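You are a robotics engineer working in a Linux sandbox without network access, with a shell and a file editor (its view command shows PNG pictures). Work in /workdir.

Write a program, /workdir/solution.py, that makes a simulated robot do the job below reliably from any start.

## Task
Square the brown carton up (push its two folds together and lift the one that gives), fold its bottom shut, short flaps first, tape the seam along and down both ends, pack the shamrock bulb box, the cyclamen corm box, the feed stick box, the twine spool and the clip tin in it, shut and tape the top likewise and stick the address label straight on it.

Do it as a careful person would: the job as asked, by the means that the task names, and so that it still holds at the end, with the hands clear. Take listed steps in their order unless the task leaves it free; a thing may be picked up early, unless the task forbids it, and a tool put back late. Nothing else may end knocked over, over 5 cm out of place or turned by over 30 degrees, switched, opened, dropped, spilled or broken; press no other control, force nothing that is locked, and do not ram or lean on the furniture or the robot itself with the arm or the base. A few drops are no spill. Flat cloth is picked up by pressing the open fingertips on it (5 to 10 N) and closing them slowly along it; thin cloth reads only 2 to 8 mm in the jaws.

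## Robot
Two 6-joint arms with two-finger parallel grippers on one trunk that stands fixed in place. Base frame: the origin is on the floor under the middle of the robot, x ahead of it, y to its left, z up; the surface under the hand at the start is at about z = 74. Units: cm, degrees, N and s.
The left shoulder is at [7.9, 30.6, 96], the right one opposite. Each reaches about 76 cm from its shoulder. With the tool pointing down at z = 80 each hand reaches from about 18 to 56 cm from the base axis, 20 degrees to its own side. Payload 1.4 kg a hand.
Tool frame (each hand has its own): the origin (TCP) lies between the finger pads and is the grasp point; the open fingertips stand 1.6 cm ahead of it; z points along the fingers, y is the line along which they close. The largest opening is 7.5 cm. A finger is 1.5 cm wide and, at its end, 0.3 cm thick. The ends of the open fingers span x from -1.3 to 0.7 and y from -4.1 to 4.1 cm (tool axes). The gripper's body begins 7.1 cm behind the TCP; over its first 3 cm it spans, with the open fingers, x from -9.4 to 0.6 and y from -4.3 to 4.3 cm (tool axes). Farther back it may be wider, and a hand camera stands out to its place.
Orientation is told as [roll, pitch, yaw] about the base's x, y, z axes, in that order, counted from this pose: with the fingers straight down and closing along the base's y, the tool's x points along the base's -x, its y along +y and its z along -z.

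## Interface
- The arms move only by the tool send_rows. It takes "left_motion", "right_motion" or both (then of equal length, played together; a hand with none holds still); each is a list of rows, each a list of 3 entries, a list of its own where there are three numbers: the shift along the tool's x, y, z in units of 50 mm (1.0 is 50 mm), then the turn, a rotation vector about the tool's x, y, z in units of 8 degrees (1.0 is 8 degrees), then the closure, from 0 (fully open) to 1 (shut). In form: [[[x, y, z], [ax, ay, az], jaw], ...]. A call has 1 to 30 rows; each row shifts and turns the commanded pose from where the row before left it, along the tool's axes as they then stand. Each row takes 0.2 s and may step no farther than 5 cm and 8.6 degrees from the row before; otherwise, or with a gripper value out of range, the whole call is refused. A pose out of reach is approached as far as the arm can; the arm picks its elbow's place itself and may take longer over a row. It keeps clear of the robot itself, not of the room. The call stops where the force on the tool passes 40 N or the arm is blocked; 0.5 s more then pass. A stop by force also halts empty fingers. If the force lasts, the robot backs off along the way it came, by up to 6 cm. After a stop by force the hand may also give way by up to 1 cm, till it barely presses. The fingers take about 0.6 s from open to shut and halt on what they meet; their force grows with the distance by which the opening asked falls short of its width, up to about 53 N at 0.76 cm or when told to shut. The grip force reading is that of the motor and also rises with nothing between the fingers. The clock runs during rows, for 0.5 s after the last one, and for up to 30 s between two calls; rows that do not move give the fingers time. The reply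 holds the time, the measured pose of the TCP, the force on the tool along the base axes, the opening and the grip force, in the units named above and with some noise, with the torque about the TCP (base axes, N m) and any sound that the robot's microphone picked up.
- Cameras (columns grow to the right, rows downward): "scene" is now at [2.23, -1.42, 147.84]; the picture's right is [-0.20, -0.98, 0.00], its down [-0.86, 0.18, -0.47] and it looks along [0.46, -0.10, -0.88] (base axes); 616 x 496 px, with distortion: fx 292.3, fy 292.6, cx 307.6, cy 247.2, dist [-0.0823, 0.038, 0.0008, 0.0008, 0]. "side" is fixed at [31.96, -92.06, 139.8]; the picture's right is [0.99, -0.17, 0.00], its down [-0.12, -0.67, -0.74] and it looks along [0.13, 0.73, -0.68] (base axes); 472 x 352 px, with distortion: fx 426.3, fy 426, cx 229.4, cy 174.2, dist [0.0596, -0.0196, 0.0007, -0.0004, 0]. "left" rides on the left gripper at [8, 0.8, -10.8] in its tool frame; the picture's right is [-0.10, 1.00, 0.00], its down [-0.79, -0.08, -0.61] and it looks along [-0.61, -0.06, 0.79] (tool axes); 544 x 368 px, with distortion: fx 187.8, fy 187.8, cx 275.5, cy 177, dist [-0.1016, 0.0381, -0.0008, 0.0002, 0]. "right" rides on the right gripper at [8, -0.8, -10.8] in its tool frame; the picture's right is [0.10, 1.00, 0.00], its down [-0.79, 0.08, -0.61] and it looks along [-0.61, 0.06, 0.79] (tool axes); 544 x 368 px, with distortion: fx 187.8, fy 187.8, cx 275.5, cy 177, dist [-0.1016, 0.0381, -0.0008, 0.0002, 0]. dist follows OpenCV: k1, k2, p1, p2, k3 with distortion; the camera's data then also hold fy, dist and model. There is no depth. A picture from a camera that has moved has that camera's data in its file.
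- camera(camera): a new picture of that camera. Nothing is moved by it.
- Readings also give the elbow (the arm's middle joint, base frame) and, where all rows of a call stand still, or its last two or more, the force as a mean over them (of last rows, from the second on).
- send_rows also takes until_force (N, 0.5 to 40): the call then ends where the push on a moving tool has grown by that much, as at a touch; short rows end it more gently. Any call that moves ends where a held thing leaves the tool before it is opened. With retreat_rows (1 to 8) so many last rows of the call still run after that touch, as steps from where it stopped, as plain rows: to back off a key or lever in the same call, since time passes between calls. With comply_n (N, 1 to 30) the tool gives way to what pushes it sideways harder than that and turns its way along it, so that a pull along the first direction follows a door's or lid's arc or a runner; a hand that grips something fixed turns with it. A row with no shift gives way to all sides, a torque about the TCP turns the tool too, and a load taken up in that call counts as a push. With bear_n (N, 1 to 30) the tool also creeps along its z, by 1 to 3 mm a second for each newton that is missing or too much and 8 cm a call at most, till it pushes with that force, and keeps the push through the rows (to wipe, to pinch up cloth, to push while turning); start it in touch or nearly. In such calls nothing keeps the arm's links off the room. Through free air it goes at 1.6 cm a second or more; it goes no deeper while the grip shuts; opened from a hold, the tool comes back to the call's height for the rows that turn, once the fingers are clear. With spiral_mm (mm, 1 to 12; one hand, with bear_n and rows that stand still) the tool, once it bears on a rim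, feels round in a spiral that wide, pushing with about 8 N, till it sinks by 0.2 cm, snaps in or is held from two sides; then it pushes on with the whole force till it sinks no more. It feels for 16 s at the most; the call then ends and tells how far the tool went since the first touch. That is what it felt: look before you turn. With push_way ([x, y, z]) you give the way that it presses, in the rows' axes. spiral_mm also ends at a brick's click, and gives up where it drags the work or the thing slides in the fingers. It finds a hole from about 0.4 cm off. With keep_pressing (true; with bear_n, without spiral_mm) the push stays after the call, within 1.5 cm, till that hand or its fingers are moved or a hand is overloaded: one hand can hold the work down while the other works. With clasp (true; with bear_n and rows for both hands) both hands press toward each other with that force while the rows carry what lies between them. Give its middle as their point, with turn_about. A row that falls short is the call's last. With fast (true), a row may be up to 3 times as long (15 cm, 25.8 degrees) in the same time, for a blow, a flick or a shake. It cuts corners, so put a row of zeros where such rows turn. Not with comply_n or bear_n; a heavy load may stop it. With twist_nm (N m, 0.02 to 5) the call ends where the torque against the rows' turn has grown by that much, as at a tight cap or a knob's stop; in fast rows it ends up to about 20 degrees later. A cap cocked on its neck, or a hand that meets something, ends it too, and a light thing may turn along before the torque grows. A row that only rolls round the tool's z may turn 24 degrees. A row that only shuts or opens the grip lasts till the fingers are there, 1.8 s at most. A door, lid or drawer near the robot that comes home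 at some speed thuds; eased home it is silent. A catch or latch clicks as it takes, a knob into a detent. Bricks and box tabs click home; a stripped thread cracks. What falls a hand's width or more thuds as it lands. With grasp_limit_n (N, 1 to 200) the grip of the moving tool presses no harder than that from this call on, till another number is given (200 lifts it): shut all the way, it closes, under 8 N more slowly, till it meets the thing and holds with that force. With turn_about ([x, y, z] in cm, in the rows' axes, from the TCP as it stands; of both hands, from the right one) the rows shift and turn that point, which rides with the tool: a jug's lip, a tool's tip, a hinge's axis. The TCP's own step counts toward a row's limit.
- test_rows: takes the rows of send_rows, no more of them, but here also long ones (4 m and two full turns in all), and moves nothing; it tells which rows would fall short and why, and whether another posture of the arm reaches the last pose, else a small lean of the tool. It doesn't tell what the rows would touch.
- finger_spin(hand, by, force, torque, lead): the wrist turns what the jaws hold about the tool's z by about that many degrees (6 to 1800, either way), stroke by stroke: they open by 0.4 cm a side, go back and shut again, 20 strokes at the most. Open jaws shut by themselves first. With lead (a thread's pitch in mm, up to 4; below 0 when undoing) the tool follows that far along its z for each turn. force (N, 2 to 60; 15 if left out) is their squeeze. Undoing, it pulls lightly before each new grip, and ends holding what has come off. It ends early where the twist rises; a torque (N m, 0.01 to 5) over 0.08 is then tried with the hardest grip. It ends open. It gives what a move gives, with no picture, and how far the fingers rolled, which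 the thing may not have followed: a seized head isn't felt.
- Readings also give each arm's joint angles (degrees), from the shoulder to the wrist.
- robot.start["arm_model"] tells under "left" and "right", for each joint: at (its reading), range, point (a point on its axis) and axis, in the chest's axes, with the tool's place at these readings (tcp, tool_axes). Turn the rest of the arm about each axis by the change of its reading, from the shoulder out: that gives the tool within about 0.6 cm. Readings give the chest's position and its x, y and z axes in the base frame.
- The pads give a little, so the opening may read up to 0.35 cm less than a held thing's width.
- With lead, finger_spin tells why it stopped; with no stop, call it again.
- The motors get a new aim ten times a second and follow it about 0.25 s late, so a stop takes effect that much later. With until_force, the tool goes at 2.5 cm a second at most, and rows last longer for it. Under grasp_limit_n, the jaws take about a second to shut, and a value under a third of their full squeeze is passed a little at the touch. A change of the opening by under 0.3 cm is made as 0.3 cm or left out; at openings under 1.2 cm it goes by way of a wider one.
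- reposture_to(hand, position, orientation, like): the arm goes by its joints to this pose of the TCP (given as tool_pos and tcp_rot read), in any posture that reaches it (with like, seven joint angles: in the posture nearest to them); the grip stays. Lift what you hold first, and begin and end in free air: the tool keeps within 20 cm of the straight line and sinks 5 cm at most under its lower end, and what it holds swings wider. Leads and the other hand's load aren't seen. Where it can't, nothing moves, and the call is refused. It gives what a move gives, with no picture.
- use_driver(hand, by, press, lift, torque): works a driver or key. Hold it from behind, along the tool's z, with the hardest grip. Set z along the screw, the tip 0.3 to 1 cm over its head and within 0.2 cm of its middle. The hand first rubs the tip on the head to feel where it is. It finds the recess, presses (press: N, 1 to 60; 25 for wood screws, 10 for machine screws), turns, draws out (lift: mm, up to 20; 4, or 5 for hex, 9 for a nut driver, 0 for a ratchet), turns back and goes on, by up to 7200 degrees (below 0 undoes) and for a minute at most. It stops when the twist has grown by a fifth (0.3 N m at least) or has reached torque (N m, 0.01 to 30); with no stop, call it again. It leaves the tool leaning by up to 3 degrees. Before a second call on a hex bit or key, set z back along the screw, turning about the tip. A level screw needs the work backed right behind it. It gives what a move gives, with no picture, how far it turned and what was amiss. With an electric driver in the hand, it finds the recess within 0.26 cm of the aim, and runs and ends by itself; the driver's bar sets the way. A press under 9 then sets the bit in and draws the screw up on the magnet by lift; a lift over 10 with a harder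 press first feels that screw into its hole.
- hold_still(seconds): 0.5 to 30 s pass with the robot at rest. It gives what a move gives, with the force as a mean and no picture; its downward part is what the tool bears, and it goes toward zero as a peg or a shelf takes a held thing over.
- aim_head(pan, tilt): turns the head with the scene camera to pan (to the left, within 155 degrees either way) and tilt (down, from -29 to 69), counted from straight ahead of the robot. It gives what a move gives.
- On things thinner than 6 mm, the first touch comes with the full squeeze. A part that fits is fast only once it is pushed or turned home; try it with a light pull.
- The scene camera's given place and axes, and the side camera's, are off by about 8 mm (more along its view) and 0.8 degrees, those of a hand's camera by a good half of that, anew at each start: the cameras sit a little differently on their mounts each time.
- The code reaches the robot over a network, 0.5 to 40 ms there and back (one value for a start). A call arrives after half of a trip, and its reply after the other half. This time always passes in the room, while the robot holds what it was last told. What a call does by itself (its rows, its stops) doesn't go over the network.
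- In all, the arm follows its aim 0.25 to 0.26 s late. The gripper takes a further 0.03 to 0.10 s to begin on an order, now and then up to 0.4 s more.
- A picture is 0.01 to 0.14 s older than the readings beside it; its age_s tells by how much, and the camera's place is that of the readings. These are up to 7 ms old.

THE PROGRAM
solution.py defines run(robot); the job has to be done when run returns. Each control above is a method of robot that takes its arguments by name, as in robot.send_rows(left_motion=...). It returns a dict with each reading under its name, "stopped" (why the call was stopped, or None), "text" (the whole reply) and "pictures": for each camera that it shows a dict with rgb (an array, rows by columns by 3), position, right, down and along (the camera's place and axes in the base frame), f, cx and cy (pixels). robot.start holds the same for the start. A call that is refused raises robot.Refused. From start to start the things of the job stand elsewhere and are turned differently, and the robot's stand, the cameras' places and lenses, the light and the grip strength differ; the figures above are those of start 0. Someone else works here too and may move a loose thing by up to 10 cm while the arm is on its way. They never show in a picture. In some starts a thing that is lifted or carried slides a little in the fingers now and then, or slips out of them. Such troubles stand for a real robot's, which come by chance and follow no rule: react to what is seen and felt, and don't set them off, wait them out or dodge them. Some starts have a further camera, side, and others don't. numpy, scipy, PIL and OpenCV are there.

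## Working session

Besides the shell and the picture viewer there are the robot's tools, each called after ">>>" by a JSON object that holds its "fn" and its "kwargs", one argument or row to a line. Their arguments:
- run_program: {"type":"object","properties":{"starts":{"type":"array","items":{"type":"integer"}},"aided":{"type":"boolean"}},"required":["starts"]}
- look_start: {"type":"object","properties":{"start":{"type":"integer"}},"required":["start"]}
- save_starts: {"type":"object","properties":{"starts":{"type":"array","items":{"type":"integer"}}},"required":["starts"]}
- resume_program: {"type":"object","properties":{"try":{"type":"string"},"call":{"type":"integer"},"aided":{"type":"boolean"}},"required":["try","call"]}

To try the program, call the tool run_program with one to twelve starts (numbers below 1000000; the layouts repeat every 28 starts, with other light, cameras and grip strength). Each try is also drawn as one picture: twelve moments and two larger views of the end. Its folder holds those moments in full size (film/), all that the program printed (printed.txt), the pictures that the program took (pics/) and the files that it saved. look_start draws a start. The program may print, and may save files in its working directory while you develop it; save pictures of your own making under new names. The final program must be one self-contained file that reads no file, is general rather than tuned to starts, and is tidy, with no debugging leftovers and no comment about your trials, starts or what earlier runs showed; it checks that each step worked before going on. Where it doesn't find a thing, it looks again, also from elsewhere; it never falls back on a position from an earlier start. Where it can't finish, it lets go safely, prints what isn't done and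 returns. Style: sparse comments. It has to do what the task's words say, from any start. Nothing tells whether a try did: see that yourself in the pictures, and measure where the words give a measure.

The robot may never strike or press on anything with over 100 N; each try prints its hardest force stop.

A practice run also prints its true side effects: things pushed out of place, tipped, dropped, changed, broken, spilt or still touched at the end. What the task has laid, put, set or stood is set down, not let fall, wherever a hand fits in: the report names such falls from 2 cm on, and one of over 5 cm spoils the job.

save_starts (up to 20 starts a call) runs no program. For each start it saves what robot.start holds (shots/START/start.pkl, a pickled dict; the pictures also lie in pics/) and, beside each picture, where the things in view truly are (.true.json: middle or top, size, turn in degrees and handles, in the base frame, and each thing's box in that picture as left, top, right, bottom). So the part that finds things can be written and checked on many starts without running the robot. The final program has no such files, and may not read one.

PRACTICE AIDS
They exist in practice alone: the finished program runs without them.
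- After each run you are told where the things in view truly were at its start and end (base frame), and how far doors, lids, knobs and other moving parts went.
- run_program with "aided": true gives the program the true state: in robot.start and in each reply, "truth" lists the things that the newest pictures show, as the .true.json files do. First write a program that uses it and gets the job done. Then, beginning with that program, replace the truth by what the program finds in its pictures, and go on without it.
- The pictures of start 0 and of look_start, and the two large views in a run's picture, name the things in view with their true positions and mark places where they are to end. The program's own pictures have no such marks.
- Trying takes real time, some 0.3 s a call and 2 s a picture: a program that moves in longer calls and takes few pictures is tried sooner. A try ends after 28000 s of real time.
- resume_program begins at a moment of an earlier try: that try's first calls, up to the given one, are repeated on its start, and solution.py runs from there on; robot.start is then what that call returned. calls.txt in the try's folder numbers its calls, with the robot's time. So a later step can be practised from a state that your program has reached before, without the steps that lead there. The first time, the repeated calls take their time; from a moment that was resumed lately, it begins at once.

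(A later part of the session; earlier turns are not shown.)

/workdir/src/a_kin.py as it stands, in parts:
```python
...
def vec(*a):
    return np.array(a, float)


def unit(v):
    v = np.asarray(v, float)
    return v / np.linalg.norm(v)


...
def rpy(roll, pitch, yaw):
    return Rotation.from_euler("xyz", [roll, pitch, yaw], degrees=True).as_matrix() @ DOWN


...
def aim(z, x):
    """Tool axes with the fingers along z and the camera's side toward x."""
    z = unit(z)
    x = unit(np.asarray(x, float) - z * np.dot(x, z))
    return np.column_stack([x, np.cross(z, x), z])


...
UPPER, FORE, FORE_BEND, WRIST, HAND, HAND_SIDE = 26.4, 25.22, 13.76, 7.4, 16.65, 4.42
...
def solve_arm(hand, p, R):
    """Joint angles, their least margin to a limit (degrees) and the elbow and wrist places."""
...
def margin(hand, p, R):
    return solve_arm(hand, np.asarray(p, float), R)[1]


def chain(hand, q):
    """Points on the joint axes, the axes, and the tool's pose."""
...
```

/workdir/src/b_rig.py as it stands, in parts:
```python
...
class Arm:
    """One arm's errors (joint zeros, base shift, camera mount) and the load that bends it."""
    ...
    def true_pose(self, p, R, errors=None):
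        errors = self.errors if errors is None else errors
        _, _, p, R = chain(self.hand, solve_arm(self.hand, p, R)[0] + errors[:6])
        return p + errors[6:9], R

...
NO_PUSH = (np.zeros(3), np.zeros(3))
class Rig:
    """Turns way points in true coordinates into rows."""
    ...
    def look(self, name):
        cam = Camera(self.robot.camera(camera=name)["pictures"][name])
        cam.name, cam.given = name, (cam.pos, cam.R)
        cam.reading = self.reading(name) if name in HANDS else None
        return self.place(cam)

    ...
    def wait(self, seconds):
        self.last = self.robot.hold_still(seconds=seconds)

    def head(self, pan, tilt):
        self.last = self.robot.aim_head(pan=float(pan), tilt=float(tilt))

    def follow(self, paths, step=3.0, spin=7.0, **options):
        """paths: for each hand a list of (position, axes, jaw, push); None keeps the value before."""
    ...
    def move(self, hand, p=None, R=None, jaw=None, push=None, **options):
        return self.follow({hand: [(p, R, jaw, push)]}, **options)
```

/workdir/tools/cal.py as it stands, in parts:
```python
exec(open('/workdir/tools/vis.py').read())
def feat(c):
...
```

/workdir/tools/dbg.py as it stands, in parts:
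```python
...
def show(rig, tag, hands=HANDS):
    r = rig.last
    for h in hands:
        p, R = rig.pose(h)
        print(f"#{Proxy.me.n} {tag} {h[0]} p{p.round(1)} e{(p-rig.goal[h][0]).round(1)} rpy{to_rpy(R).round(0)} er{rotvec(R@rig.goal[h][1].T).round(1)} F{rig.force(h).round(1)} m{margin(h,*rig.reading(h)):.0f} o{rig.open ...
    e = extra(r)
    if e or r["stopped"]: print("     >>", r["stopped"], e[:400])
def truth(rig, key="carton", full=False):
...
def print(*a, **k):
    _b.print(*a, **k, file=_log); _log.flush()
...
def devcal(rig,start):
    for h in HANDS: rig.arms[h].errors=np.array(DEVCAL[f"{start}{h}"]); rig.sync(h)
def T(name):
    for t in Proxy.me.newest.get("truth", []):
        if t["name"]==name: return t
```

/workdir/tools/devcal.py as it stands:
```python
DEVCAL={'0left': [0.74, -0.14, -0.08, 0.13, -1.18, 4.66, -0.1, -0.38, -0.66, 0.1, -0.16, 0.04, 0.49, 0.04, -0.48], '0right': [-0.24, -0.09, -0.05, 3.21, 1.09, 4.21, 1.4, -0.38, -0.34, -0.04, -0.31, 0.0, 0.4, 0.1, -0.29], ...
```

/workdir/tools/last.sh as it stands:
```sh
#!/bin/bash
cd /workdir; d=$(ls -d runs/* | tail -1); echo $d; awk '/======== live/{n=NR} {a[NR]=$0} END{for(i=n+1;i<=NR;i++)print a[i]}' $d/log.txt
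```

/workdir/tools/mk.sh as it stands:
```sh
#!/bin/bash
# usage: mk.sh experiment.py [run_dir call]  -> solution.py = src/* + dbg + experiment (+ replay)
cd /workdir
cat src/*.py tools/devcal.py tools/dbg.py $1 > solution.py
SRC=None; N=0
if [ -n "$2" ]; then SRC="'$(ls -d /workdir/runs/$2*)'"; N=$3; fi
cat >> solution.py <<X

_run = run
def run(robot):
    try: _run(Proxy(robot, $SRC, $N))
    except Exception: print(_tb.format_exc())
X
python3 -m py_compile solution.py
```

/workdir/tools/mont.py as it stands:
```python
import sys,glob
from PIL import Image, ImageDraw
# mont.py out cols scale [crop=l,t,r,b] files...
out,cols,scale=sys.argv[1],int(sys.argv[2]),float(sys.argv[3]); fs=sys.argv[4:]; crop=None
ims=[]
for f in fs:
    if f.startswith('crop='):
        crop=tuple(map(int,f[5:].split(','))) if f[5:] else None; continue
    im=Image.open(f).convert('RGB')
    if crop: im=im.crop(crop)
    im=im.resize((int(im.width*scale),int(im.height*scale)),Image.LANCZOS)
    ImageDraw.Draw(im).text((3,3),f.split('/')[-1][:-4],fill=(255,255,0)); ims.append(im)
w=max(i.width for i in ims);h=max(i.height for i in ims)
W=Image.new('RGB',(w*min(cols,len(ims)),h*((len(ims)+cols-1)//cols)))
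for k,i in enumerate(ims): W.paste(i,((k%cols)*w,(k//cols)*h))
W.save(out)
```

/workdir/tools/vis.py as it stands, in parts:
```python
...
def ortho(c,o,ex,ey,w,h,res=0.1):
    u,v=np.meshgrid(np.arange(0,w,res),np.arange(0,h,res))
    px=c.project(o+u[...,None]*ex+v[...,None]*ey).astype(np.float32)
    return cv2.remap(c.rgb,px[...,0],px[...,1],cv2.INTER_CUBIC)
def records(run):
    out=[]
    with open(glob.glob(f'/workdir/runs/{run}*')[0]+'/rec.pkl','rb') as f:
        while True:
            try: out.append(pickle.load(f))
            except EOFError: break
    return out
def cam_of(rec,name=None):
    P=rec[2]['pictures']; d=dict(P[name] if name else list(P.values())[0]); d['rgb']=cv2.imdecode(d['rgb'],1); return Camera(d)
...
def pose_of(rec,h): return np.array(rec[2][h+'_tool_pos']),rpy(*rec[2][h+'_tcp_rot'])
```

View /workdir/v/a.png

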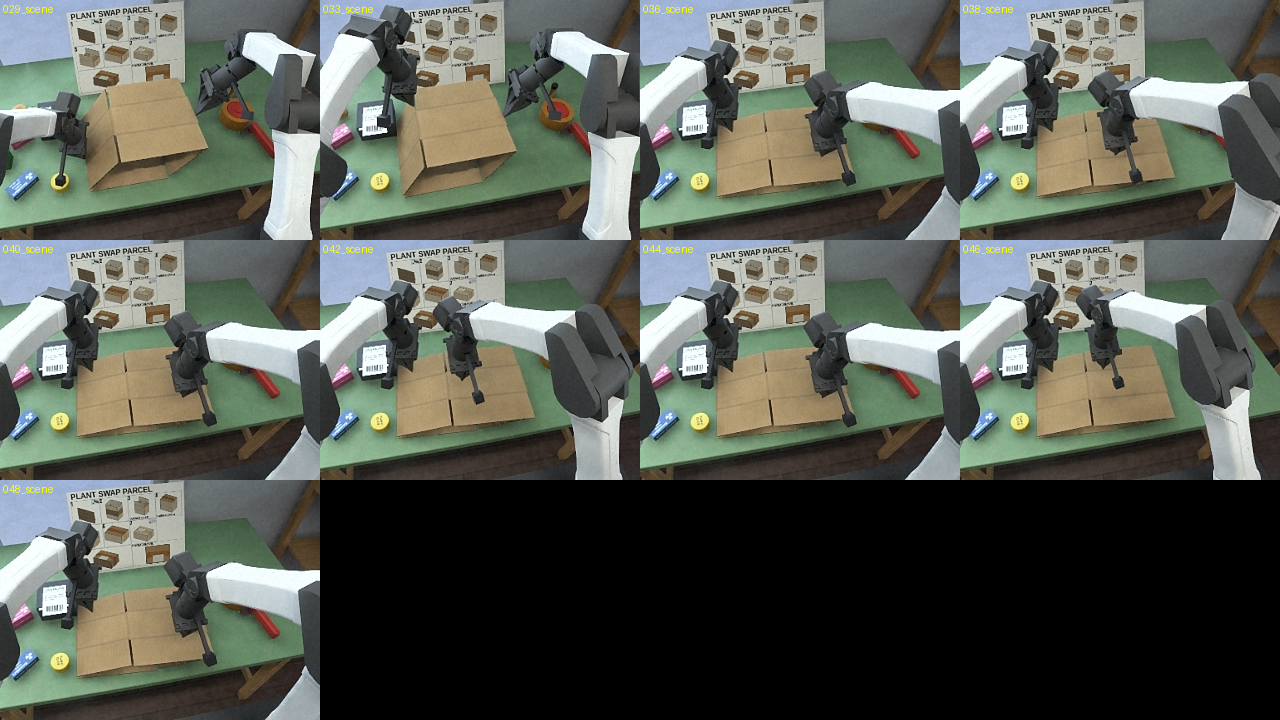

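```bash
cd /workdir
cat > exp/e9.py <<'E'
def run(robot):
    rig=Rig(robot); devcal(rig,4)
    t=T('brown carton inside'); a=np.radians(t['yaw']); ex=vec(np.cos(a),np.sin(a),0); ey=np.cross(Z,ex); o=vec(*t['top'][:2],74)+ey*4.5
    def pics(): rig.look('scene'); truth(rig)
    rig.head(-10,52)
    RL=aim(ex*.3-Z+ey*.3,-ey-ex*.3); RR=aim(-ex*.8-Z+ey*.1,-ey)
    TIP=vec(0,0,1.6); LOW=vec(0,-3.9,1.6)
    def P(s,t,z,R,pt=TIP): return o+ex*s+ey*t+Z*z-R@pt
    def arc(a,r=17): return P(12+r*np.cos(np.radians(a)),-2,.3+r*np.sin(np.radians(a)),RR,LOW)
    rig.follow({'left':[(P(-13.5,-2,12,RL),RL,1)],'right':[(P(30.5,-2,12,RR,LOW),RR,0)]})
    rig.follow({'left':[(P(-13.2,-2,-.3,RL),)],'right':[(P(30.5,-2,.6,RR,LOW),)]},step=2);show(rig,'down')
    rig.follow({'left':[(P(-12,-2,-.3,RL),)],'right':[(P(29,-2,.7,RR,LOW),)]},step=.5);show(rig,'in')
    for F in(8,16):
        rig.follow({'left':[(None,None,None,((ex-Z*.4)*F,TIP))]*3,'right':[(None,None,None,(-ex*F,LOW))]*3})
    show(rig,f'F{F}');pics()
    for ang,F in((8,16),(14,15),(25,10),(45,3)):
        rig.follow({'left':[(None,None,None,((ex-Z*.4)*F,TIP))],'right':[(arc(ang),RR,0,(-ex*F,LOW))]},step=.5);show(rig,f'a{ang}');pics()
    rig.follow({'left':[(None,None,None,NO_PUSH)],'right':[(arc(45,13),RR,0,NO_PUSH)]},step=.7);show(rig,'cage');pics()
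E
tools/mk.sh exp/e9.py; cat > tools/sc.sh <<'E'
#!/bin/bash
# sc.sh cols scale crop [cam] [last n]
cd /workdir; R=$(ls -d runs/* | tail -1)/pics; python3 tools/mont.py v/a.png $1 $2 crop=$3 $(ls $R/*${4:-scene}.png | grep -v /000_ | tail -${5:-99})
E
chmod +x tools/sc.sh
```

```text
(no output)
```

>>> {"fn": "run_program", "kwargs": {
  "starts": [4],
  "aided": true
}}

```text
start 4: the program ran to its end; ended at 21 s after 17 calls; force stops 0; side effects: parcel right is still touched; parcel back is still touched; parcel left is still touched; picture: runs/017_start4/film.png
truly, at the start (base frame, cm): brown carton middle [49.5, -6.5, 74.2], turned -90.0 degrees; shamrock bulb box middle [50.2, 33.1, 76.0], turned 86.0 degrees; brown carton inside top [45.0, -6.5, 82.8], turned -90.0 degrees; cyclamen corm box middle [58.4, 27.0, 76.0], turned 121.0 degrees; feed stick box middle [41.2, 25.3, 75.2], turned 130.0 degrees; twine spool middle [69.4, 27.5, 75.9], turned 145.0 degrees; clip tin middle [39.6, 13.8, 75.5], turned -174.0 degrees; address label middle [59.0, 14.0, 81.5], turned -90.0 degrees; brown carton front bottom flap middle [40.1, -6.5, 74.2], turned to 0.0 degrees (shut 90.0, open 0.0); brown carton left bottom flap middle [40.5, -3.0, 74.9], turned to 0.0 degrees (shut 90.0, open 0.0); brown carton back bottom flap middle [40.1, -23.5, 75.2], turned to 0.0 degrees (shut 90.0, open 0.0); brown carton left wall middle [49.5, -3.0, 74.9], turned to 2.0 degrees (shut 90.0, open 0.0); brown carton right bottom flap middle [40.5, -27.0, 74.5], turned to -0.0 degrees (shut 90.0, open 0.0); brown carton back wall middle [49.5, -23.5, 75.2], turned to 178.0 degrees (shut 90.0, open 0.0); spider plantlet middle [49.9, 73.3, 79.8],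 turned 90.0 degrees; brown carton right wall middle [49.5, -27.0, 74.5], turned to 2.0 degrees (shut 90.0, open 0.0)
truly, at the end (base frame, cm): brown carton middle [49.7, -6.2, 74.2], turned -90.0 degrees; shamrock bulb box middle [50.2, 33.1, 76.0], turned 86.0 degrees; brown carton inside top [45.2, -6.2, 82.9], turned -90.0 degrees; cyclamen corm box middle [58.4, 27.0, 76.0], turned 121.0 degrees; feed stick box middle [41.2, 25.3, 75.2], turned 130.0 degrees; twine spool middle [69.4, 27.5, 75.9], turned 145.0 degrees; clip tin middle [39.6, 13.8, 75.5], turned -174.0 degrees; address label middle [59.0, 14.0, 81.5], turned -90.0 degrees; brown carton left wall middle [49.7, -1.2, 79.3], turned to 33.9 degrees (shut 90.0, open 0.0); brown carton right wall middle [49.7, -25.4, 79.0], turned to 33.9 degrees (shut 90.0, open 0.0); brown carton back wall middle [49.7, -20.3, 84.1], turned to 146.1 degrees (shut 90.0, open 0.0); brown carton left bottom flap middle [40.7, -1.2, 79.3], turned to 0.0 degrees (shut 90.0, open 0.0); brown carton right bottom flap middle [40.7, -25.4, 78.9], turned to -0.0 degrees (shut 90.0, open 0.0); brown carton back bottom flap middle [40.3, -20.3, 84.1], turned to 0.0 degrees (shut 90.0, open 0.0); brown carton left top flap middle [58.7, -1.1, 79.3], turned to 0.0 degrees (shut 90.0, open 0.0); brown carton right top flap middle [58.7, -25.4, 78.9], turned to -0.0 degrees (shut 90.0, open 0.0)
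truly, parts that move: brown carton front bottom flap turns from 90 (shut) to 0 (open) degrees: 0 at the start, 0 to 0 on the way, 0 at the end; brown carton left bottom flap turns from 90 (shut) to 0 (open) degrees: 0 at the start, 0 to 0 on the way, 0 at the end; brown carton back bottom flap turns from 90 (shut) to 0 (open) degrees: 0 at the start, 0 to 0 on the way, 0 at the end; brown carton left wall turns from 90 (shut) to 0 (open) degrees: 2 at the start, 2 to 42.5 on the way, 33.9 at the end; brown carton right bottom flap turns from 90 (shut) to 0 (open) degrees: -0 at the start, -0 to -0 on the way, -0 at the end; brown carton back wall turns from 90 (shut) to 0 (open) degrees: 178 at the start, 137.5 to 178 on the way, 146.1 at the end; brown carton right wall turns from 90 (shut) to 0 (open) degrees: 2 at the start, 2 to 42.5 on the way, 33.9 at the end; brown carton right top flap turns from 90 (shut) to 0 (open) degrees: -0 at the start, -0 to -0 on the way, -0 at the end
```

```bash
cd /workdir; tools/last.sh | sed 's/C [a-z]*-[BT]=-\?0;\?//g; s/C inside@[^;]*;//'
```

```text
runs/017_start4
#3 down l p[47.1  7.1 75.6] e[ 0.1 -0.   0.4] rpy[-12. -20. -12.] er[-0.3 -0.2  0.1] F[0.  1.6 3.4] m69 o0.0
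#3 down r p[ 47.3 -35.   79.2] e[-0.1 -0.   0.9] rpy[38. -4. -3.] er[-0.4 -0.2  0.1] F[-7.   2.9  4.2] m24 o7.48
#4 in l p[47.1  6.1 75.7] e[-0.   0.2  0.5] rpy[-11. -20. -13.] er[ 0.5 -0.4  0. ] F[-0.4  0.4  0.7] m67 o0.0
#4 in r p[ 47.4 -33.6  78.7] e[-0.  -0.1  0.3] rpy[39. -4. -3.] er[ 0.1 -0.1  0.1] F[ 5.2 -3.4 -0.2] m27 o7.48
#6 F16 l p[46.9  5.4 75.7] e[-0.1 -0.5  0.5] rpy[-13. -20. -13.] er[-0.7 -0.3 -0.3] F[-4.2 16.5  7.5] m67 o0.0
#6 F16 r p[ 47.1 -32.9  78.8] e[-0.2  0.5  0.4] rpy[40. -3. -3.] er[1.2 0.4 0.1] F[ -2.  -14.3   0.3] m26 o7.51
     T: C@[49.5, -6.4, 74.2] y-90.0 t0;  C right wall=2; C left wall=2;  C back wall=178;    
#8 a8 l p[46.9  5.4 75.7] e[-0.1 -0.5  0.5] rpy[-13. -20. -13.] er[-0.7 -0.2 -0.3] F[-3.1 15.4  8.1] m67 o0.0
#8 a8 r p[ 46.9 -32.8  80.2] e[-0.5  0.5 -0.1] rpy[40. -2. -3.] er[1.4 1.2 0.1] F[ -0.4 -15.1  -0.8] m24 o7.51
     T: C@[49.4, -6.4, 74.2] y-91.0 t0;  C right wall=7; C left wall=7;  C back wall=173;    
#10 a14 l p[46.9  5.5 75.7] e[-0.1 -0.5  0.5] rpy[-13. -20. -12.] er[-1. -0. -0.] F[-1.3 14.4  8.2] m67 o0.0
#10 a14 r p[ 46.7 -32.5  82.3] e[-0.7  0.5  0.2] rpy[40. -1. -3.] er[ 1.3  1.9 -0.2] F[ -5.6 -11.9   0.6] m21 o7.51
     T: C@[49.3, -6.5, 74.2] y-91.0 t0;  C right wall=14; C left wall=14; C back wall=166;     
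#12 a25 l p[47.   5.6 75.7] e[-0.  -0.3  0.5] rpy[-13. -20. -12.] er[-0.8  0.2  0.1] F[-0.2 10.1  6. ] m67 o0.0
#12 a25 r p[ 46.8 -31.6  85.5] e[-0.6  0.3  0.3] rpy[40. -2. -3.] er[ 1.2  1.5 -0.1] F[ -0.7 -10.    1.5] m18 o7.51
     T: C@[49.3, -6.5, 74.2] y-91.0 t0;  C left wall=25; C right wall=25; C back wall=155;     
#14 a45 l p[47.1  5.9 75.6] e[ 0.  -0.1  0.5] rpy[-13. -20. -12.] er[-0.5  0.2  0.3] F[0.6 3.  4.6] m67 o0.0
#14 a45 r p[ 47.2 -29.   89.7] e[-0.2 -0.5 -0.3] rpy[38. -3. -3.] er[-0.3  0.6 -0.3] F[ 1.  -3.8 -0.6] m16 o7.51
     T: C@[49.4, -6.6, 74.2] y-91.0 t0;  C left wall=42; C right wall=42;  C back wall=138;    
#16 cage l p[47.2  6.3 75.7] e[0.1 0.4 0.5] rpy[-12. -20. -12.] er[0.2 0.1 0.6] F[-0.7  2.6  3.6] m67 o0.0
#16 cage r p[ 47.7 -29.6  87.2] e[ 0.3 -3.9  0.1] rpy[31. -6. -4.] er[-7.4 -1.6 -1.5] F[-3.9 -8.9  4.4] m25 o7.51
     T: C@[49.7, -6.2, 74.2] y-90.0 t0;  C left wall=34; C right wall=34; C back wall=146;     
```

```bash
cd /workdir; python3 - <<'E'
s=open('exp/e9.py').read()
s=s.replace("LOW=vec(0,-3.9,1.6)","LOW=TIP").replace("RR,0","RR,1")
s=s[:s.index("    for ang,F in")]
s+='''    for seq in(((8,16),(14,15),(25,12)),((35,10),(45,10),(55,10),(65,10))):
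        U=lambda a: ex*np.cos(np.radians(a))+Z*np.sin(np.radians(a))
        rig.follow({'left':[(None,None,None,((ex*U(a)@ex*ex if 0 else ex*(U(a)@ex)-Z*.4)*F,TIP)) for a,F in seq],'right':[(arc(a),RR,1,(-U(a)*F,LOW)) for a,F in seq]},step=.6);show(rig,f'a{seq[-1]}');pics()
    rig.follow({'left':[(P(-14,-3,1,RL),RL,1,NO_PUSH),(P(-19,-8,8,RL),),(P(-19,-12,12,RL),)],'right':[(arc(a),RR,1,(-U(a)*10,LOW)) for a in (67,75,80)]},step=1.5)
    rig.follow({'right':[(arc(a),RR,1,(-U(a)*10,LOW)) for a in (85,90)]},step=.7);show(rig,'sq');pics()
    R2=aim(-Z+ey*.4,-ey)
    def fl(a): return P(-12.5+7.5*np.sin(np.radians(a)),-5.5-7.5*np.cos(np.radians(a)),9,R2)
    R2=aim(-Z+ey*1.3,-ex)
    rig.move('left',fl(-20),R2)
    for top in(45,90,120):
        rig.follow({'left':[(fl(a),) for a in range(0,top+1,15)]},step=1);show(rig,f'f{top}');pics()
        rig.follow({'left':[(fl(a),) for a in range(top,-20,-15)]},step=2);pics()
'''
open('exp/e9.py','w').write(s)
E
tools/mk.sh exp/e9.py
sed -i "s/awk '\(.*\)' \$d\/log.txt/awk '\1' \$d\/log.txt | sed 's\/C [a-z]*-[BT]=-\\\\?0\\\\(; \\\\|\$\\\\)\/\/g; s\/C inside@[^;]*;\/\/; s\/C back wall=[0-9]*;\\\\?\/\/'/" tools/last.sh; cat tools/last.sh
```

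```text
#!/bin/bash
cd /workdir; d=$(ls -d runs/* | tail -1); echo $d; awk '/======== live/{n=NR} {a[NR]=$0} END{for(i=n+1;i<=NR;i++)print a[i]}' $d/log.txt | sed 's/C [a-z]*-[BT]=-\?0\(; \|$\)//g; s/C inside@[^;]*;//; s/C back wall=[0-9]*;\?//'
```

>>> {"fn": "run_program", "kwargs": {
  "starts": [4],
  "aided": true
}}

```text
start 4: the program ran to its end; ended at 44 s after 27 calls; force stops 0; side effects: parcel right is still touched; parcel back is still touched; picture: runs/018_start4/film.png
truly, at the start (base frame, cm): brown carton middle [49.5, -6.5, 74.2], turned -90.0 degrees; shamrock bulb box middle [50.2, 33.1, 76.0], turned 86.0 degrees; brown carton inside top [45.0, -6.5, 82.8], turned -90.0 degrees; cyclamen corm box middle [58.4, 27.0, 76.0], turned 121.0 degrees; feed stick box middle [41.2, 25.3, 75.2], turned 130.0 degrees; twine spool middle [69.4, 27.5, 75.9], turned 145.0 degrees; clip tin middle [39.6, 13.8, 75.5], turned -174.0 degrees; address label middle [59.0, 14.0, 81.5], turned -90.0 degrees; brown carton front bottom flap middle [40.1, -6.5, 74.2], turned to 0.0 degrees (shut 90.0, open 0.0); brown carton left bottom flap middle [40.5, -3.0, 74.9], turned to 0.0 degrees (shut 90.0, open 0.0); brown carton back bottom flap middle [40.1, -23.5, 75.2], turned to 0.0 degrees (shut 90.0, open 0.0); brown carton left wall middle [49.5, -3.0, 74.9], turned to 2.0 degrees (shut 90.0, open 0.0); brown carton right bottom flap middle [40.5, -27.0, 74.5], turned to -0.0 degrees (shut 90.0, open 0.0); brown carton back wall middle [49.5, -23.5, 75.2], turned to 178.0 degrees (shut 90.0, open 0.0); spider plantlet middle [49.9, 73.3, 79.8], turned 90.0 degrees; brown carton right wall middle [49.5, -27.0, 74.5], turned to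 2.0 degrees (shut 90.0, open 0.0)
truly, at the end (base frame, cm): brown carton middle [51.6, -4.1, 74.2], turned -92.0 degrees; shamrock bulb box middle [50.2, 33.1, 76.0], turned 86.0 degrees; brown carton inside top [47.1, -3.9, 82.8], turned -92.0 degrees; cyclamen corm box middle [58.4, 27.0, 76.0], turned 121.0 degrees; feed stick box middle [41.2, 25.3, 75.2], turned 130.0 degrees; twine spool middle [69.4, 27.5, 75.9], turned 145.0 degrees; clip tin middle [39.6, 13.8, 75.5], turned -174.0 degrees; address label middle [59.1, 14.0, 81.5], turned -90.0 degrees; brown carton left bottom flap middle [42.9, 4.6, 82.1], turned to 4.2 degrees (shut 90.0, open 0.0); brown carton right wall middle [51.1, -19.7, 82.1], turned to 65.7 degrees (shut 90.0, open 0.0); brown carton right bottom flap middle [42.1, -19.4, 82.0], turned to -0.0 degrees (shut 90.0, open 0.0); brown carton back wall middle [51.4, -11.0, 90.1], turned to 114.3 degrees (shut 90.0, open 0.0); brown carton right top flap middle [60.1, -19.9, 82.1], turned to 1.3 degrees (shut 90.0, open 0.0); brown carton back bottom flap middle [42.0, -10.8, 89.9], turned to 1.6 degrees (shut 90.0, open 0.0); brown carton front bottom flap middle [42.2, -3.8, 74.2], turned to 0.2 degrees (shut 90.0, open 0.0); brown carton left wall middle [51.9, 4.6, 82.2], turned to 65.7 degrees (shut 90.0, open 0.0)
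truly, parts that move: brown carton front bottom flap turns from 90 (shut) to 0 (open) degrees: 0 at the start, -9.4 to 0.2 on the way, 0.2 at the end; brown carton left bottom flap turns from 90 (shut) to 0 (open) degrees: 0 at the start, 0 to 19.2 on the way, 4.2 at the end; brown carton back bottom flap turns from 90 (shut) to 0 (open) degrees: 0 at the start, 0 to 3.8 on the way, 1.6 at the end; brown carton left wall turns from 90 (shut) to 0 (open) degrees: 2 at the start, 2 to 69.6 on the way, 65.7 at the end; brown carton right bottom flap turns from 90 (shut) to 0 (open) degrees: -0 at the start, -0 to -0 on the way, -0 at the end; brown carton back wall turns from 90 (shut) to 0 (open) degrees: 178 at the start, 110.4 to 178 on the way, 114.3 at the end; brown carton right wall turns from 90 (shut) to 0 (open) degrees: 2 at the start, 2 to 69.6 on the way, 65.7 at the end; brown carton right top flap turns from 90 (shut) to 0 (open) degrees: -0 at the start, -0 to 3.1 on the way, 1.3 at the end
```

```bash
cd /workdir; tools/last.sh; tools/sc.sh 4 1 180,130,500,370 scene 8
```

```text
runs/018_start4
#3 down l p[47.2  7.1 75.6] e[ 0.1 -0.   0.4] rpy[-12. -20. -13.] er[-0.3  0.  -0.1] F[-2.1  1.6  4.7] m68 o0.0
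#3 down r p[ 47.4 -37.9  76.9] e[0.1 0.1 1. ] rpy[39. -4. -3.] er[-0.1 -0.3 -0.2] F[-3.5  1.9  2.9] m21 o0.0
#4 in l p[47.1  6.5 75.7] e[0.  0.6 0.5] rpy[-12. -20. -12.] er[0.4 0.1 0.3] F[-5.1  2.1  0.2] m67 o0.0
#4 in r p[ 47.4 -36.6  76.2] e[ 0.  -0.1  0.3] rpy[39. -4. -3.] er[ 0.6 -0.3 -0.1] F[ 0.3 -0.2  1. ] m24 o0.0
#6 F16 l p[46.9  5.5 75.7] e[-0.1 -0.5  0.5] rpy[-13. -20. -12.] er[-1.1  0.1 -0.2] F[-3.9 17.1  8.4] m67 o0.0
#6 F16 r p[ 47.3 -35.9  76.7] e[-0.   0.6  0.8] rpy[40. -3. -3.] er[ 1.5  0.1 -0.2] F[ -1.4 -15.    0.6] m23 o0.0
     T: C@[49.5, -6.3, 74.2] y-90.0 t0;  C left wall=3; C right wall=3;  
#8 a(25, 12) l p[47.   5.7 75.7] e[-0.1 -0.3  0.5] rpy[-13. -20. -12.] er[-0.9  0.2  0.3] F[-0.2 10.1  8.4] m67 o0.0
#8 a(25, 12) r p[ 46.6 -35.4  80.7] e[-0.7 -0.5 -2. ] rpy[37. -2. -2.] er[-1.7  1.9  0.9] F[-1.8 -8.5 -0.7] m19 o0.0
     T: C@[49.3, -6.4, 74.2] y-91.0 t0;  C left wall=17; C right wall=17;  
#10 a(65, 10) l p[47.   5.9 75.6] e[-0.  -0.   0.4] rpy[-13. -19. -12.] er[-0.4  0.3  0.7] F[0.2 5.4 6.6] m67 o0.0
#10 a(65, 10) r p[ 47.2 -29.4  89.3] e[-0.2 -2.7 -1.6] rpy[32. -4. -2.] er[-6.4 -0.1  0.5] F[ 0.3 -9.7  8. ] m18 o0.0
     T: C@[49.4, -6.5, 74.2] y-91.0 t0;  C left wall=54; C right wall=54;  
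#13 sq l p[37.1 12.9 87.4] e[ 0.1 -0.1 -0.1] rpy[-12. -20. -12.] er[-0.4 -0.2 -0. ] F[ 1.2  0.3 -0.5] m58 o0.0
#13 sq r p[ 47.  -22.9  91.5] e[-0.4 -3.4 -1. ] rpy[32. -2. -4.] er[-7.1  1.4 -1.2] F[ 0.  -7.3 11.5] m21 o0.0
     T: C@[48.7, -4.1, 74.2] y-89.0 t0;  C right wall=69;  C left wall=69; 
#16 f45 l p[36.   4.3 83.8] e[-1.5  3.7 -0.2] rpy[ 51.  10. -88.] er[9.7 1.6 1.7] F[-11.5  11.7   6.9] m44 o0.0
#16 f45 r p[ 47.5 -24.3  91. ] e[ 0.2 -4.8 -1.6] rpy[28. -4. -4.] er[-10.7  -0.   -1.9] F[  0.3 -11.7  12. ] m22 o0.0
     T: C@[49.3, -4.1, 74.3] y-89.0 t0;  C left-B=8; C right wall=63;  C left wall=63; C front-B=-1; 
     T: C@[49.3, -4.1, 74.2] y-89.0 t0;  C left-B=1; C right wall=67;  C left wall=67; 
#20 f90 l p[39.   2.1 83.3] e[-3.8  3.6 -0.7] rpy[ 48.  13. -90.] er[13.1  4.3  0.6] F[-20.3   9.8   9.6] m46 o0.0
#20 f90 r p[ 49.5 -25.8  90.4] e[ 2.1 -6.3 -2.1] rpy[25. -9. -4.] er[-14.3  -4.9  -2.9] F[  0.7 -11.8   8.4] m27 o0.0
     T: C@[51.4, -3.9, 74.6] y-92.0 t4;  C left-B=19; C right wall=56; C front-B=-9;  C left wall=56; C right-T=2
     T: C@[51.6, -4.1, 74.2] y-92.0 t0;  C left-B=4; C right wall=65;  C right-T=1; C left wall=65
#24 f120 l p[43.  -2.7 84.5] e[-3.5 -2.2  0.5] rpy[ 52.  -1. -92.] er[-0.8  0.7 -2.3] F[-21.4   2.3   6.5] m52 o0.0
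#24 f120 r p[ 50.  -24.8  91.1] e[ 2.6 -5.3 -1.4] rpy[ 28. -11.  -4.] er[-10.8  -6.4  -2.6] F[  2.  -11.   11.3] m28 o0.0
     T: C@[51.6, -4.0, 74.6] y-92.0 t5;  C left-B=4; C right wall=61; C back-B=4; C left wall=61;  C right-T=3
     T: C@[51.6, -4.1, 74.2] y-92.0 t0;  C left-B=4; C right wall=66;  C right-T=1; C back-B=2; C left wall=66
```

View /workdir/v/a.png

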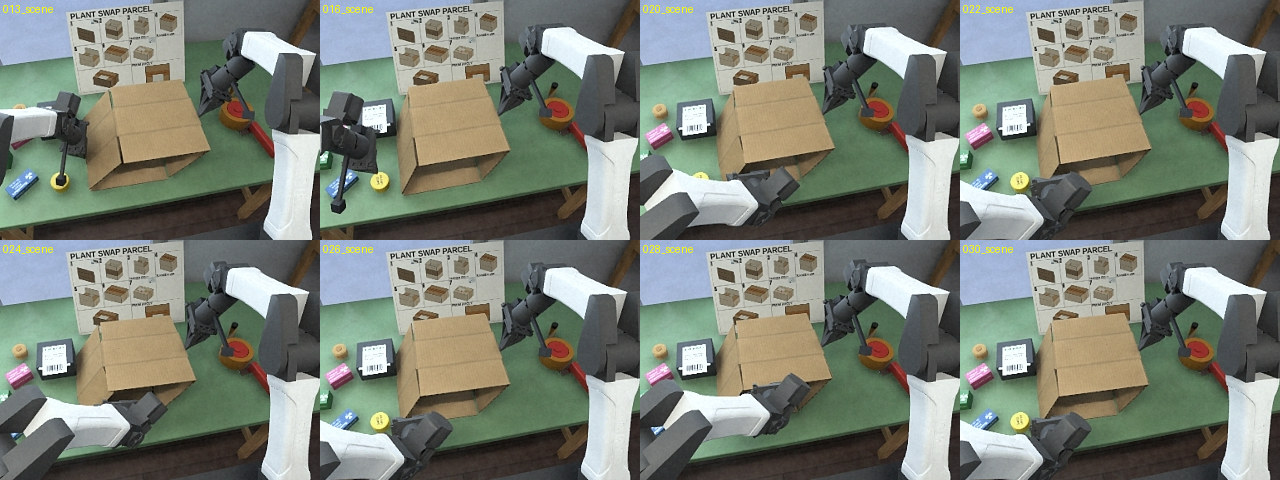

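```bash
cd /workdir; cat > exp/e10.py <<'E'
def run(robot):
    rig=Rig(robot); devcal(rig,4)
    rig.head(0,55)
    for R,p in((aim(vec(.3,1,.1),vec(-1,0,-.6)),vec(27,6,116)),(aim(vec(.3,1,.1),vec(.6,0,-1)),vec(27,6,114)),):
        print(margin('right',p,R))
        for jaw in(1,0):
            rig.move('right',p,R,jaw); rig.move('right',p,R,jaw); rig.wait(1); show(rig,'x',['right']); rig.look('scene')
E
tools/mk.sh exp/e10.py
```

```text
(no output)
```

>>> {"fn": "run_program", "kwargs": {
  "starts": [4]
}}

```text
start 4: the program ran to its end; ended at 19 s after 17 calls; force stops 0; side effects: none; picture: runs/019_start4/film.png
truly, at the start (base frame, cm): brown carton middle [49.5, -6.5, 74.2], turned -90.0 degrees; shamrock bulb box middle [50.2, 33.1, 76.0], turned 86.0 degrees; brown carton inside top [45.0, -6.5, 82.8], turned -90.0 degrees; cyclamen corm box middle [58.4, 27.0, 76.0], turned 121.0 degrees; feed stick box middle [41.2, 25.3, 75.2], turned 130.0 degrees; twine spool middle [69.4, 27.5, 75.9], turned 145.0 degrees; clip tin middle [39.6, 13.8, 75.5], turned -174.0 degrees; address label middle [59.0, 14.0, 81.5], turned -90.0 degrees; brown carton front bottom flap middle [40.1, -6.5, 74.2], turned to 0.0 degrees (shut 90.0, open 0.0); brown carton left bottom flap middle [40.5, -3.0, 74.9], turned to 0.0 degrees (shut 90.0, open 0.0); brown carton back bottom flap middle [40.1, -23.5, 75.2], turned to 0.0 degrees (shut 90.0, open 0.0); brown carton left wall middle [49.5, -3.0, 74.9], turned to 2.0 degrees (shut 90.0, open 0.0); brown carton right bottom flap middle [40.5, -27.0, 74.5], turned to -0.0 degrees (shut 90.0, open 0.0); brown carton back wall middle [49.5, -23.5, 75.2], turned to 178.0 degrees (shut 90.0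, open 0.0); spider plantlet middle [49.9, 73.3, 79.8], turned 90.0 degrees; brown carton right wall middle [49.5, -27.0, 74.5], turned to 2.0 degrees (shut 90.0, open 0.0)
truly, at the end (base frame, cm): brown carton middle [49.5, -6.5, 74.2], turned -90.0 degrees; shamrock bulb box middle [50.2, 33.1, 76.0], turned 86.0 degrees; brown carton inside top [45.0, -6.5, 82.8], turned -90.0 degrees; cyclamen corm box middle [58.4, 27.0, 76.0], turned 121.0 degrees; feed stick box middle [41.2, 25.3, 75.2], turned 130.0 degrees; twine spool middle [69.4, 27.5, 75.9], turned 145.0 degrees; clip tin middle [39.6, 13.8, 75.5], turned -174.0 degrees; address label middle [59.0, 14.0, 81.5], turned -90.0 degrees; spider plantlet middle [49.9, 73.3, 79.8], turned 90.0 degrees; spider plantlet middle [56.9, 73.3, 79.8], turned 90.0 degrees; blue vial middle [51.5, 84.0, 78.1], turned 90.0 degrees; cuttings block middle [60.5, 73.5, 76.1], turned -90.0 degrees; brown carton left bottom flap middle [40.5, -3.0, 74.9], turned to 0.0 degrees (shut 90.0, open 0.0); purple cutting middle [64.0, 73.8, 79.8], turned 90.0 degrees; brown carton front bottom flap middle [40.1, -6.5, 74.2], turned to 0.0 degrees (shut 90.0, open 0.0); blue vial middle [57.5, 84.0, 78.1], turned 90.0 degrees
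truly, parts that move: brown carton front bottom flap turns from 90 (shut) to 0 (open) degrees: 0 at the start, 0 to 0 on the way, 0 at the end; brown carton left bottom flap turns from 90 (shut) to 0 (open) degrees: 0 at the start, 0 to 0 on the way, 0 at the end; brown carton back bottom flap turns from 90 (shut) to 0 (open) degrees: 0 at the start, 0 to 0 on the way, 0 at the end; brown carton left wall turns from 90 (shut) to 0 (open) degrees: 2 at the start, 2 to 2 on the way, 2 at the end; brown carton right bottom flap turns from 90 (shut) to 0 (open) degrees: -0 at the start, -0 to -0 on the way, -0 at the end; brown carton back wall turns from 90 (shut) to 0 (open) degrees: 178 at the start, 178 to 178 on the way, 178 at the end; brown carton right wall turns from 90 (shut) to 0 (open) degrees: 2 at the start, 2 to 2 on the way, 2 at the end
```

```bash
cd /workdir; tools/last.sh; cat > tools/grip.py <<'E'
exec(open('tools/vis.py').read()); exec(open('tools/devcal.py').read())
recs=records('019'); arm=Arm('right'); arm.errors=np.array(DEVCAL['4right']); ims=[]
for i,r in enumerate(recs):
    if r[0]=='camera':
        c=cam_of(r); p,R=arm.true_pose(*pose_of(recs[i-1],'right'))
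        v=R.T@unit(p-R[:,2]*8-c.pos); ax=0 if abs(v[1])>abs(v[0]) else 1
        off=0 if ax==0 else -2
        e=R[:,ax]; o=p+R[:,2]*4-e*12+(R[:,0]*off)
        im=ortho(c,o,-R[:,2],e,30,24,0.06).copy()
        for z in range(0,-26,-5): cv2.line(im,(int((4-z)/.06),0),(int((4-z)/.06),12),(255,255,0)); cv2.putText(im,str(z),(int((4-z)/.06),24),0,.4,(255,255,0))
        for u in range(-10,11,5): cv2.line(im,(0,int((u+12)/.06)),(12,int((u+12)/.06)),(255,255,0)); cv2.putText(im,'xy'[ax]+str(u),(14,int((u+12)/.06)+4),0,.4,(255,255,0))
        cv2.circle(im,(int(4/.06),200),2,(255,0,0),-1)
        print(v); ims.append((255*(im/255)**.55).astype(np.uint8))
Image.fromarray(np.vstack([np.hstack(ims[:2]),np.hstack(ims[2:4])])).save('v/a.png')
E
python3 tools/grip.py
```

```text
runs/019_start4
43.69500206122112
#4 x r p[ 27.1   6.  116.1] e[ 0.1 -0.   0.1] rpy[ 97. -31. -20.] er[ 0.  -0.3 -0.1] F[-0.1  0.   0.3] m44 o0.0
#8 x r p[ 27.    6.  116.1] e[ 0.  -0.   0.1] rpy[ 97. -31. -20.] er[ 0.1 -0.2 -0.1] F[-0.  -0.4  0.3] m44 o7.51
38.734142851087626
#12 x r p[ 27.1   5.9 113.9] e[ 0.1 -0.1 -0.1] rpy[-101.  -60.  173.] er[-0.   0.4  0.1] F[ 0.6  0.3 -0.2] m39 o0.0
#16 x r p[ 27.    6.  113.8] e[-0.  -0.  -0.2] rpy[-100.  -60.  172.] er[-0.3  0.3  0.2] F[ 0.6  0.  -0.2] m39 o7.51
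[-0.02 -1.    0.03]
[-0.02 -1.    0.03]
[ 1.   -0.02  0.03]
[ 1.   -0.02  0.03]
```

View /workdir/v/a.png

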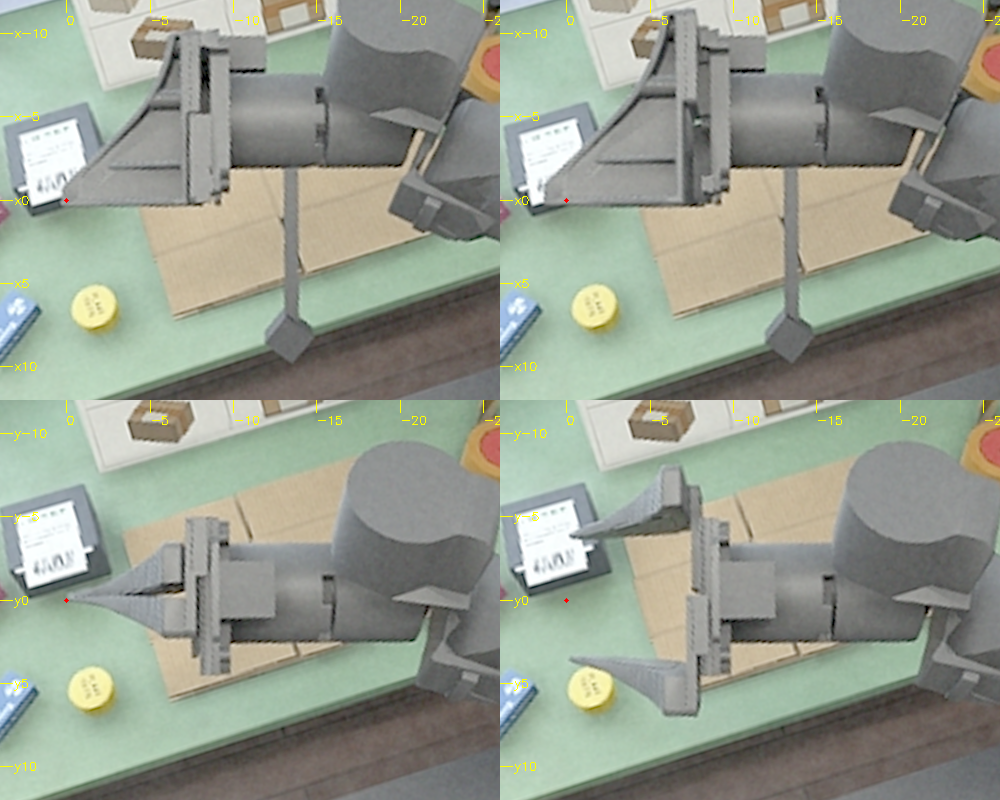

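```bash
cd /workdir
cat > src/c_shape.py <<'E'


def edge_points(corners, closed=False, step=1.0):
    corners = np.array(list(corners) + [corners[0]] * closed, float)
    return np.vstack([np.linspace(a, b, int(np.linalg.norm(b - a) / step) + 2) for a, b in zip(corners, corners[1:])])


def hand_points(opening):
    """Points on the fingers, and on the rest of the hand, in the tool's frame."""
    fingers, body = [], []
    for side in (-1, 1):
        for inner in (0, 1):
            outline = [(0.7, 2.8, -6), (0.7, 2.8, -4.7), (0.7, 0.3, 1.6), (-0.6, 0.3, 1.6), (-3, 1.2, -1.2), (-6.5, 2.4, -4), (-9.4, 2.8, -5.3)]
            fingers.append(edge_points([(x, side * (opening / 2 + y * (1 - inner)), z) for x, y, z in outline], True))
    for z in (-6, -8.4):
        body.append(edge_points([(0.6, 4.5, z), (-9.4, 4.5, z), (-9.4, -4.5, z), (0.6, -4.5, z)], True, 1.5))
    ring = np.radians(np.arange(0, 360, 45))
    for z in (-10.5, -13, -16, -19):
        body.append(np.column_stack([2.9 * np.cos(ring) - HAND_SIDE, 2.9 * np.sin(ring), z + 0 * ring]))
    body.append(edge_points([(-1.5, 0, -12.2), (8, 0, -12.2)]))
    for y in (-1.9, 1.9):
        body.append([(7.3, y, -12), (8.9, y, -10.4), (10.5, y, -12), (8.9, y, -13.6)])
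    return np.vstack(fingers), np.vstack(body)


def arm_balls(hand, p, R):
    """Middles and radii of balls that cover the arm from the elbow to the wrist."""
    points, axes = chain(hand, solve_arm(hand, p, R)[0])[:2]
    middles = np.vstack([np.linspace(points[1], points[2], 5), np.linspace(points[2], points[3], 7)[1:], points[4], points[4] + axes[4] * 4.5])
    return middles, vec(4.5, 4.5, 4.5, 4.5, 5, 4, 3.5, 3.5, 3.5, 3.5, 4, 3.3, 3.3)


class Box:
    def __init__(self, middle, axes, size, name=""):
        self.middle, self.axes, self.half, self.name = np.array(middle, float), axes, np.array(size, float) / 2, name

    def distance(self, points):
        d = np.abs((points - self.middle) @ self.axes) - self.half
        return np.linalg.norm(np.maximum(d, 0), axis=-1) + np.minimum(d.max(-1), 0)

    def corners(self):
        signs = np.array([(i, j, k) for i in (-1, 1) for j in (-1, 1) for k in (-1, 1)])
        return self.middle + (signs * self.half) @ self.axes.T
E
cat > tools/reach.py <<'E'
exec(open('tools/vis.py').read())
# margins for right hand, radial distance r from shoulder axis vs height, for pitches (away from shoulder)
for pitch in(-30,-15,0,15,30,45,60,90):
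    print('pitch',pitch)
    for z in(77,85,93,97,101,105):
        ok=[r for r in range(10,80) if margin('right',vec(6+r,-30,z),rpy(0,-pitch,0))>6]
        print(f'  z{z}: {ok[0]}-{ok[-1]}' if ok else f'  z{z}: none',end='')
    print()
E
python3 tools/reach.py
```

```text
pitch -30
  z77: 10-33  z85: 10-28  z93: 10-13  z97: none  z101: none  z105: none
pitch -15
  z77: 10-41  z85: 10-38  z93: 10-29  z97: none  z101: none  z105: none
pitch 0
  z77: 10-48  z85: 10-46  z93: 10-41  z97: 10-36  z101: none  z105: none
pitch 15
  z77: 14-54  z85: 10-53  z93: 10-50  z97: 10-48  z101: 11-44  z105: 18-37
pitch 30
  z77: 21-61  z85: 10-59  z93: 10-57  z97: 10-55  z101: 10-52  z105: 11-50
pitch 45
  z77: 27-66  z85: 23-66  z93: 12-64  z97: 10-62  z101: 10-60  z105: 10-57
pitch 60
  z77: 32-71  z85: 31-71  z93: 18-70  z97: 16-68  z101: 13-67  z105: 13-65
pitch 90
  z77: 61-75  z85: 56-76  z93: 45-77  z97: 36-76  z101: 32-76  z105: 24-75
```

```bash
cd /workdir; python3 - <<'E'
s=open('exp/e9.py').read()
s=s[:s.index("    rig.follow({'left':[(P(-14,-3,1,RL)")]
s+='''    R2=aim(-Z+ey*1.6+ex*.3,-ex)
    def pics(): rig.look('scene'); truth(rig)
    rig.follow({'left':[(P(-14,-3,1,RL),RL,1,NO_PUSH),(P(-18,-12,10,RL),),(P(-17,-18,8,R2),R2),(P(-5,-18,4,R2),),(P(-5,-11,2,R2),)],'right':[(None,None,None,NO_PUSH)]})
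    rig.follow({'left':[(P(-5,-11,.3,R2),),(None,None,None,(-Z*12,TIP)),()]},step=.6);show(rig,'pin');pics()
    for a in(70,80,90):
        rig.follow({'right':[(arc(a),RR,1,(-U(a)*6,LOW))]},step=.6);show(rig,f'a{a}',['right']);pics()
'''
open('exp/e9.py','w').write(s)
E
tools/mk.sh exp/e9.py 018 11
```

```text
(no output)
```

>>> {"fn": "resume_program", "kwargs": {
  "try": "018_start4",
  "call": 11,
  "aided": true
}}

```text
start 4: the program ran to its end; ended at 30 s after 9 calls; force stops 0; side effects: parcel right is still touched; picture: runs/020_start4/film.png
truly, at the start (base frame, cm): brown carton middle [49.5, -6.5, 74.2], turned -90.0 degrees; shamrock bulb box middle [50.2, 33.1, 76.0], turned 86.0 degrees; brown carton inside top [45.0, -6.5, 82.8], turned -90.0 degrees; cyclamen corm box middle [58.4, 27.0, 76.0], turned 121.0 degrees; feed stick box middle [41.2, 25.3, 75.2], turned 130.0 degrees; twine spool middle [69.4, 27.5, 75.9], turned 145.0 degrees; clip tin middle [39.6, 13.8, 75.5], turned -174.0 degrees; address label middle [59.0, 14.0, 81.5], turned -90.0 degrees; brown carton front bottom flap middle [40.1, -6.5, 74.2], turned to 0.0 degrees (shut 90.0, open 0.0); brown carton left bottom flap middle [40.5, -3.0, 74.9], turned to 0.0 degrees (shut 90.0, open 0.0); brown carton back bottom flap middle [40.1, -23.5, 75.2], turned to 0.0 degrees (shut 90.0, open 0.0); brown carton left wall middle [49.5, -3.0, 74.9], turned to 2.0 degrees (shut 90.0, open 0.0); brown carton right bottom flap middle [40.5, -27.0, 74.5], turned to -0.0 degrees (shut 90.0, open 0.0); brown carton back wall middle [49.5, -23.5, 75.2], turned to 178.0 degrees (shut 90.0, open 0.0); spider plantlet middle [49.9, 73.3, 79.8], turned 90.0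 degrees; brown carton right wall middle [49.5, -27.0, 74.5], turned to 2.0 degrees (shut 90.0, open 0.0)
truly, at the end (base frame, cm): brown carton middle [48.7, -4.2, 74.2], turned -89.0 degrees; shamrock bulb box middle [50.2, 33.1, 76.0], turned 86.0 degrees; brown carton inside top [44.2, -4.2, 82.9], turned -89.0 degrees; cyclamen corm box middle [58.4, 27.0, 76.0], turned 121.0 degrees; feed stick box middle [41.2, 25.3, 75.2], turned 130.0 degrees; twine spool middle [69.4, 27.5, 75.9], turned 145.0 degrees; clip tin middle [39.6, 13.8, 75.5], turned -174.0 degrees; address label middle [59.0, 14.0, 81.5], turned -90.0 degrees; brown carton left bottom flap middle [39.5, 6.6, 82.8], turned to 0.0 degrees (shut 90.0, open 0.0); brown carton right wall middle [48.9, -17.6, 82.7], turned to 81.2 degrees (shut 90.0, open 0.0); brown carton right bottom flap middle [39.9, -17.8, 82.7], turned to -0.0 degrees (shut 90.0, open 0.0); brown carton front bottom flap middle [39.3, -4.3, 74.2], turned to 0.1 degrees (shut 90.0, open 0.0); brown carton back wall middle [48.7, -6.7, 91.4], turned to 98.8 degrees (shut 90.0, open 0.0); brown carton right top flap middle [57.9, -17.5, 82.7], turned to -0.0 degrees (shut 90.0, open 0.0); brown carton back bottom flap middle [39.3, -6.9, 91.4], turned to 0.0 degrees (shut 90.0, open 0.0); brown carton back top flap middle [58.1, -6.6, 91.4], turned to 0.0 degrees (shut 90.0, open 0.0)
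truly, parts that move: brown carton front bottom flap turns from 90 (shut) to 0 (open) degrees: 0 at the start, 0 to 0.1 on the way, 0.1 at the end; brown carton left bottom flap turns from 90 (shut) to 0 (open) degrees: 0 at the start, 0 to 0 on the way, 0 at the end; brown carton back bottom flap turns from 90 (shut) to 0 (open) degrees: 0 at the start, 0 to 0 on the way, 0 at the end; brown carton left wall turns from 90 (shut) to 0 (open) degrees: 2 at the start, 2 to 53.5 on the way, 53.5 at the end; brown carton right bottom flap turns from 90 (shut) to 0 (open) degrees: -0 at the start, -0 to -0 on the way, -0 at the end; brown carton back wall turns from 90 (shut) to 0 (open) degrees: 178 at the start, 98.8 to 178 on the way, 98.8 at the end; brown carton right wall turns from 90 (shut) to 0 (open) degrees: 2 at the start, 2 to 81.2 on the way, 81.2 at the end; brown carton right top flap turns from 90 (shut) to 0 (open) degrees: -0 at the start, -0 to -0 on the way, -0 at the end
```

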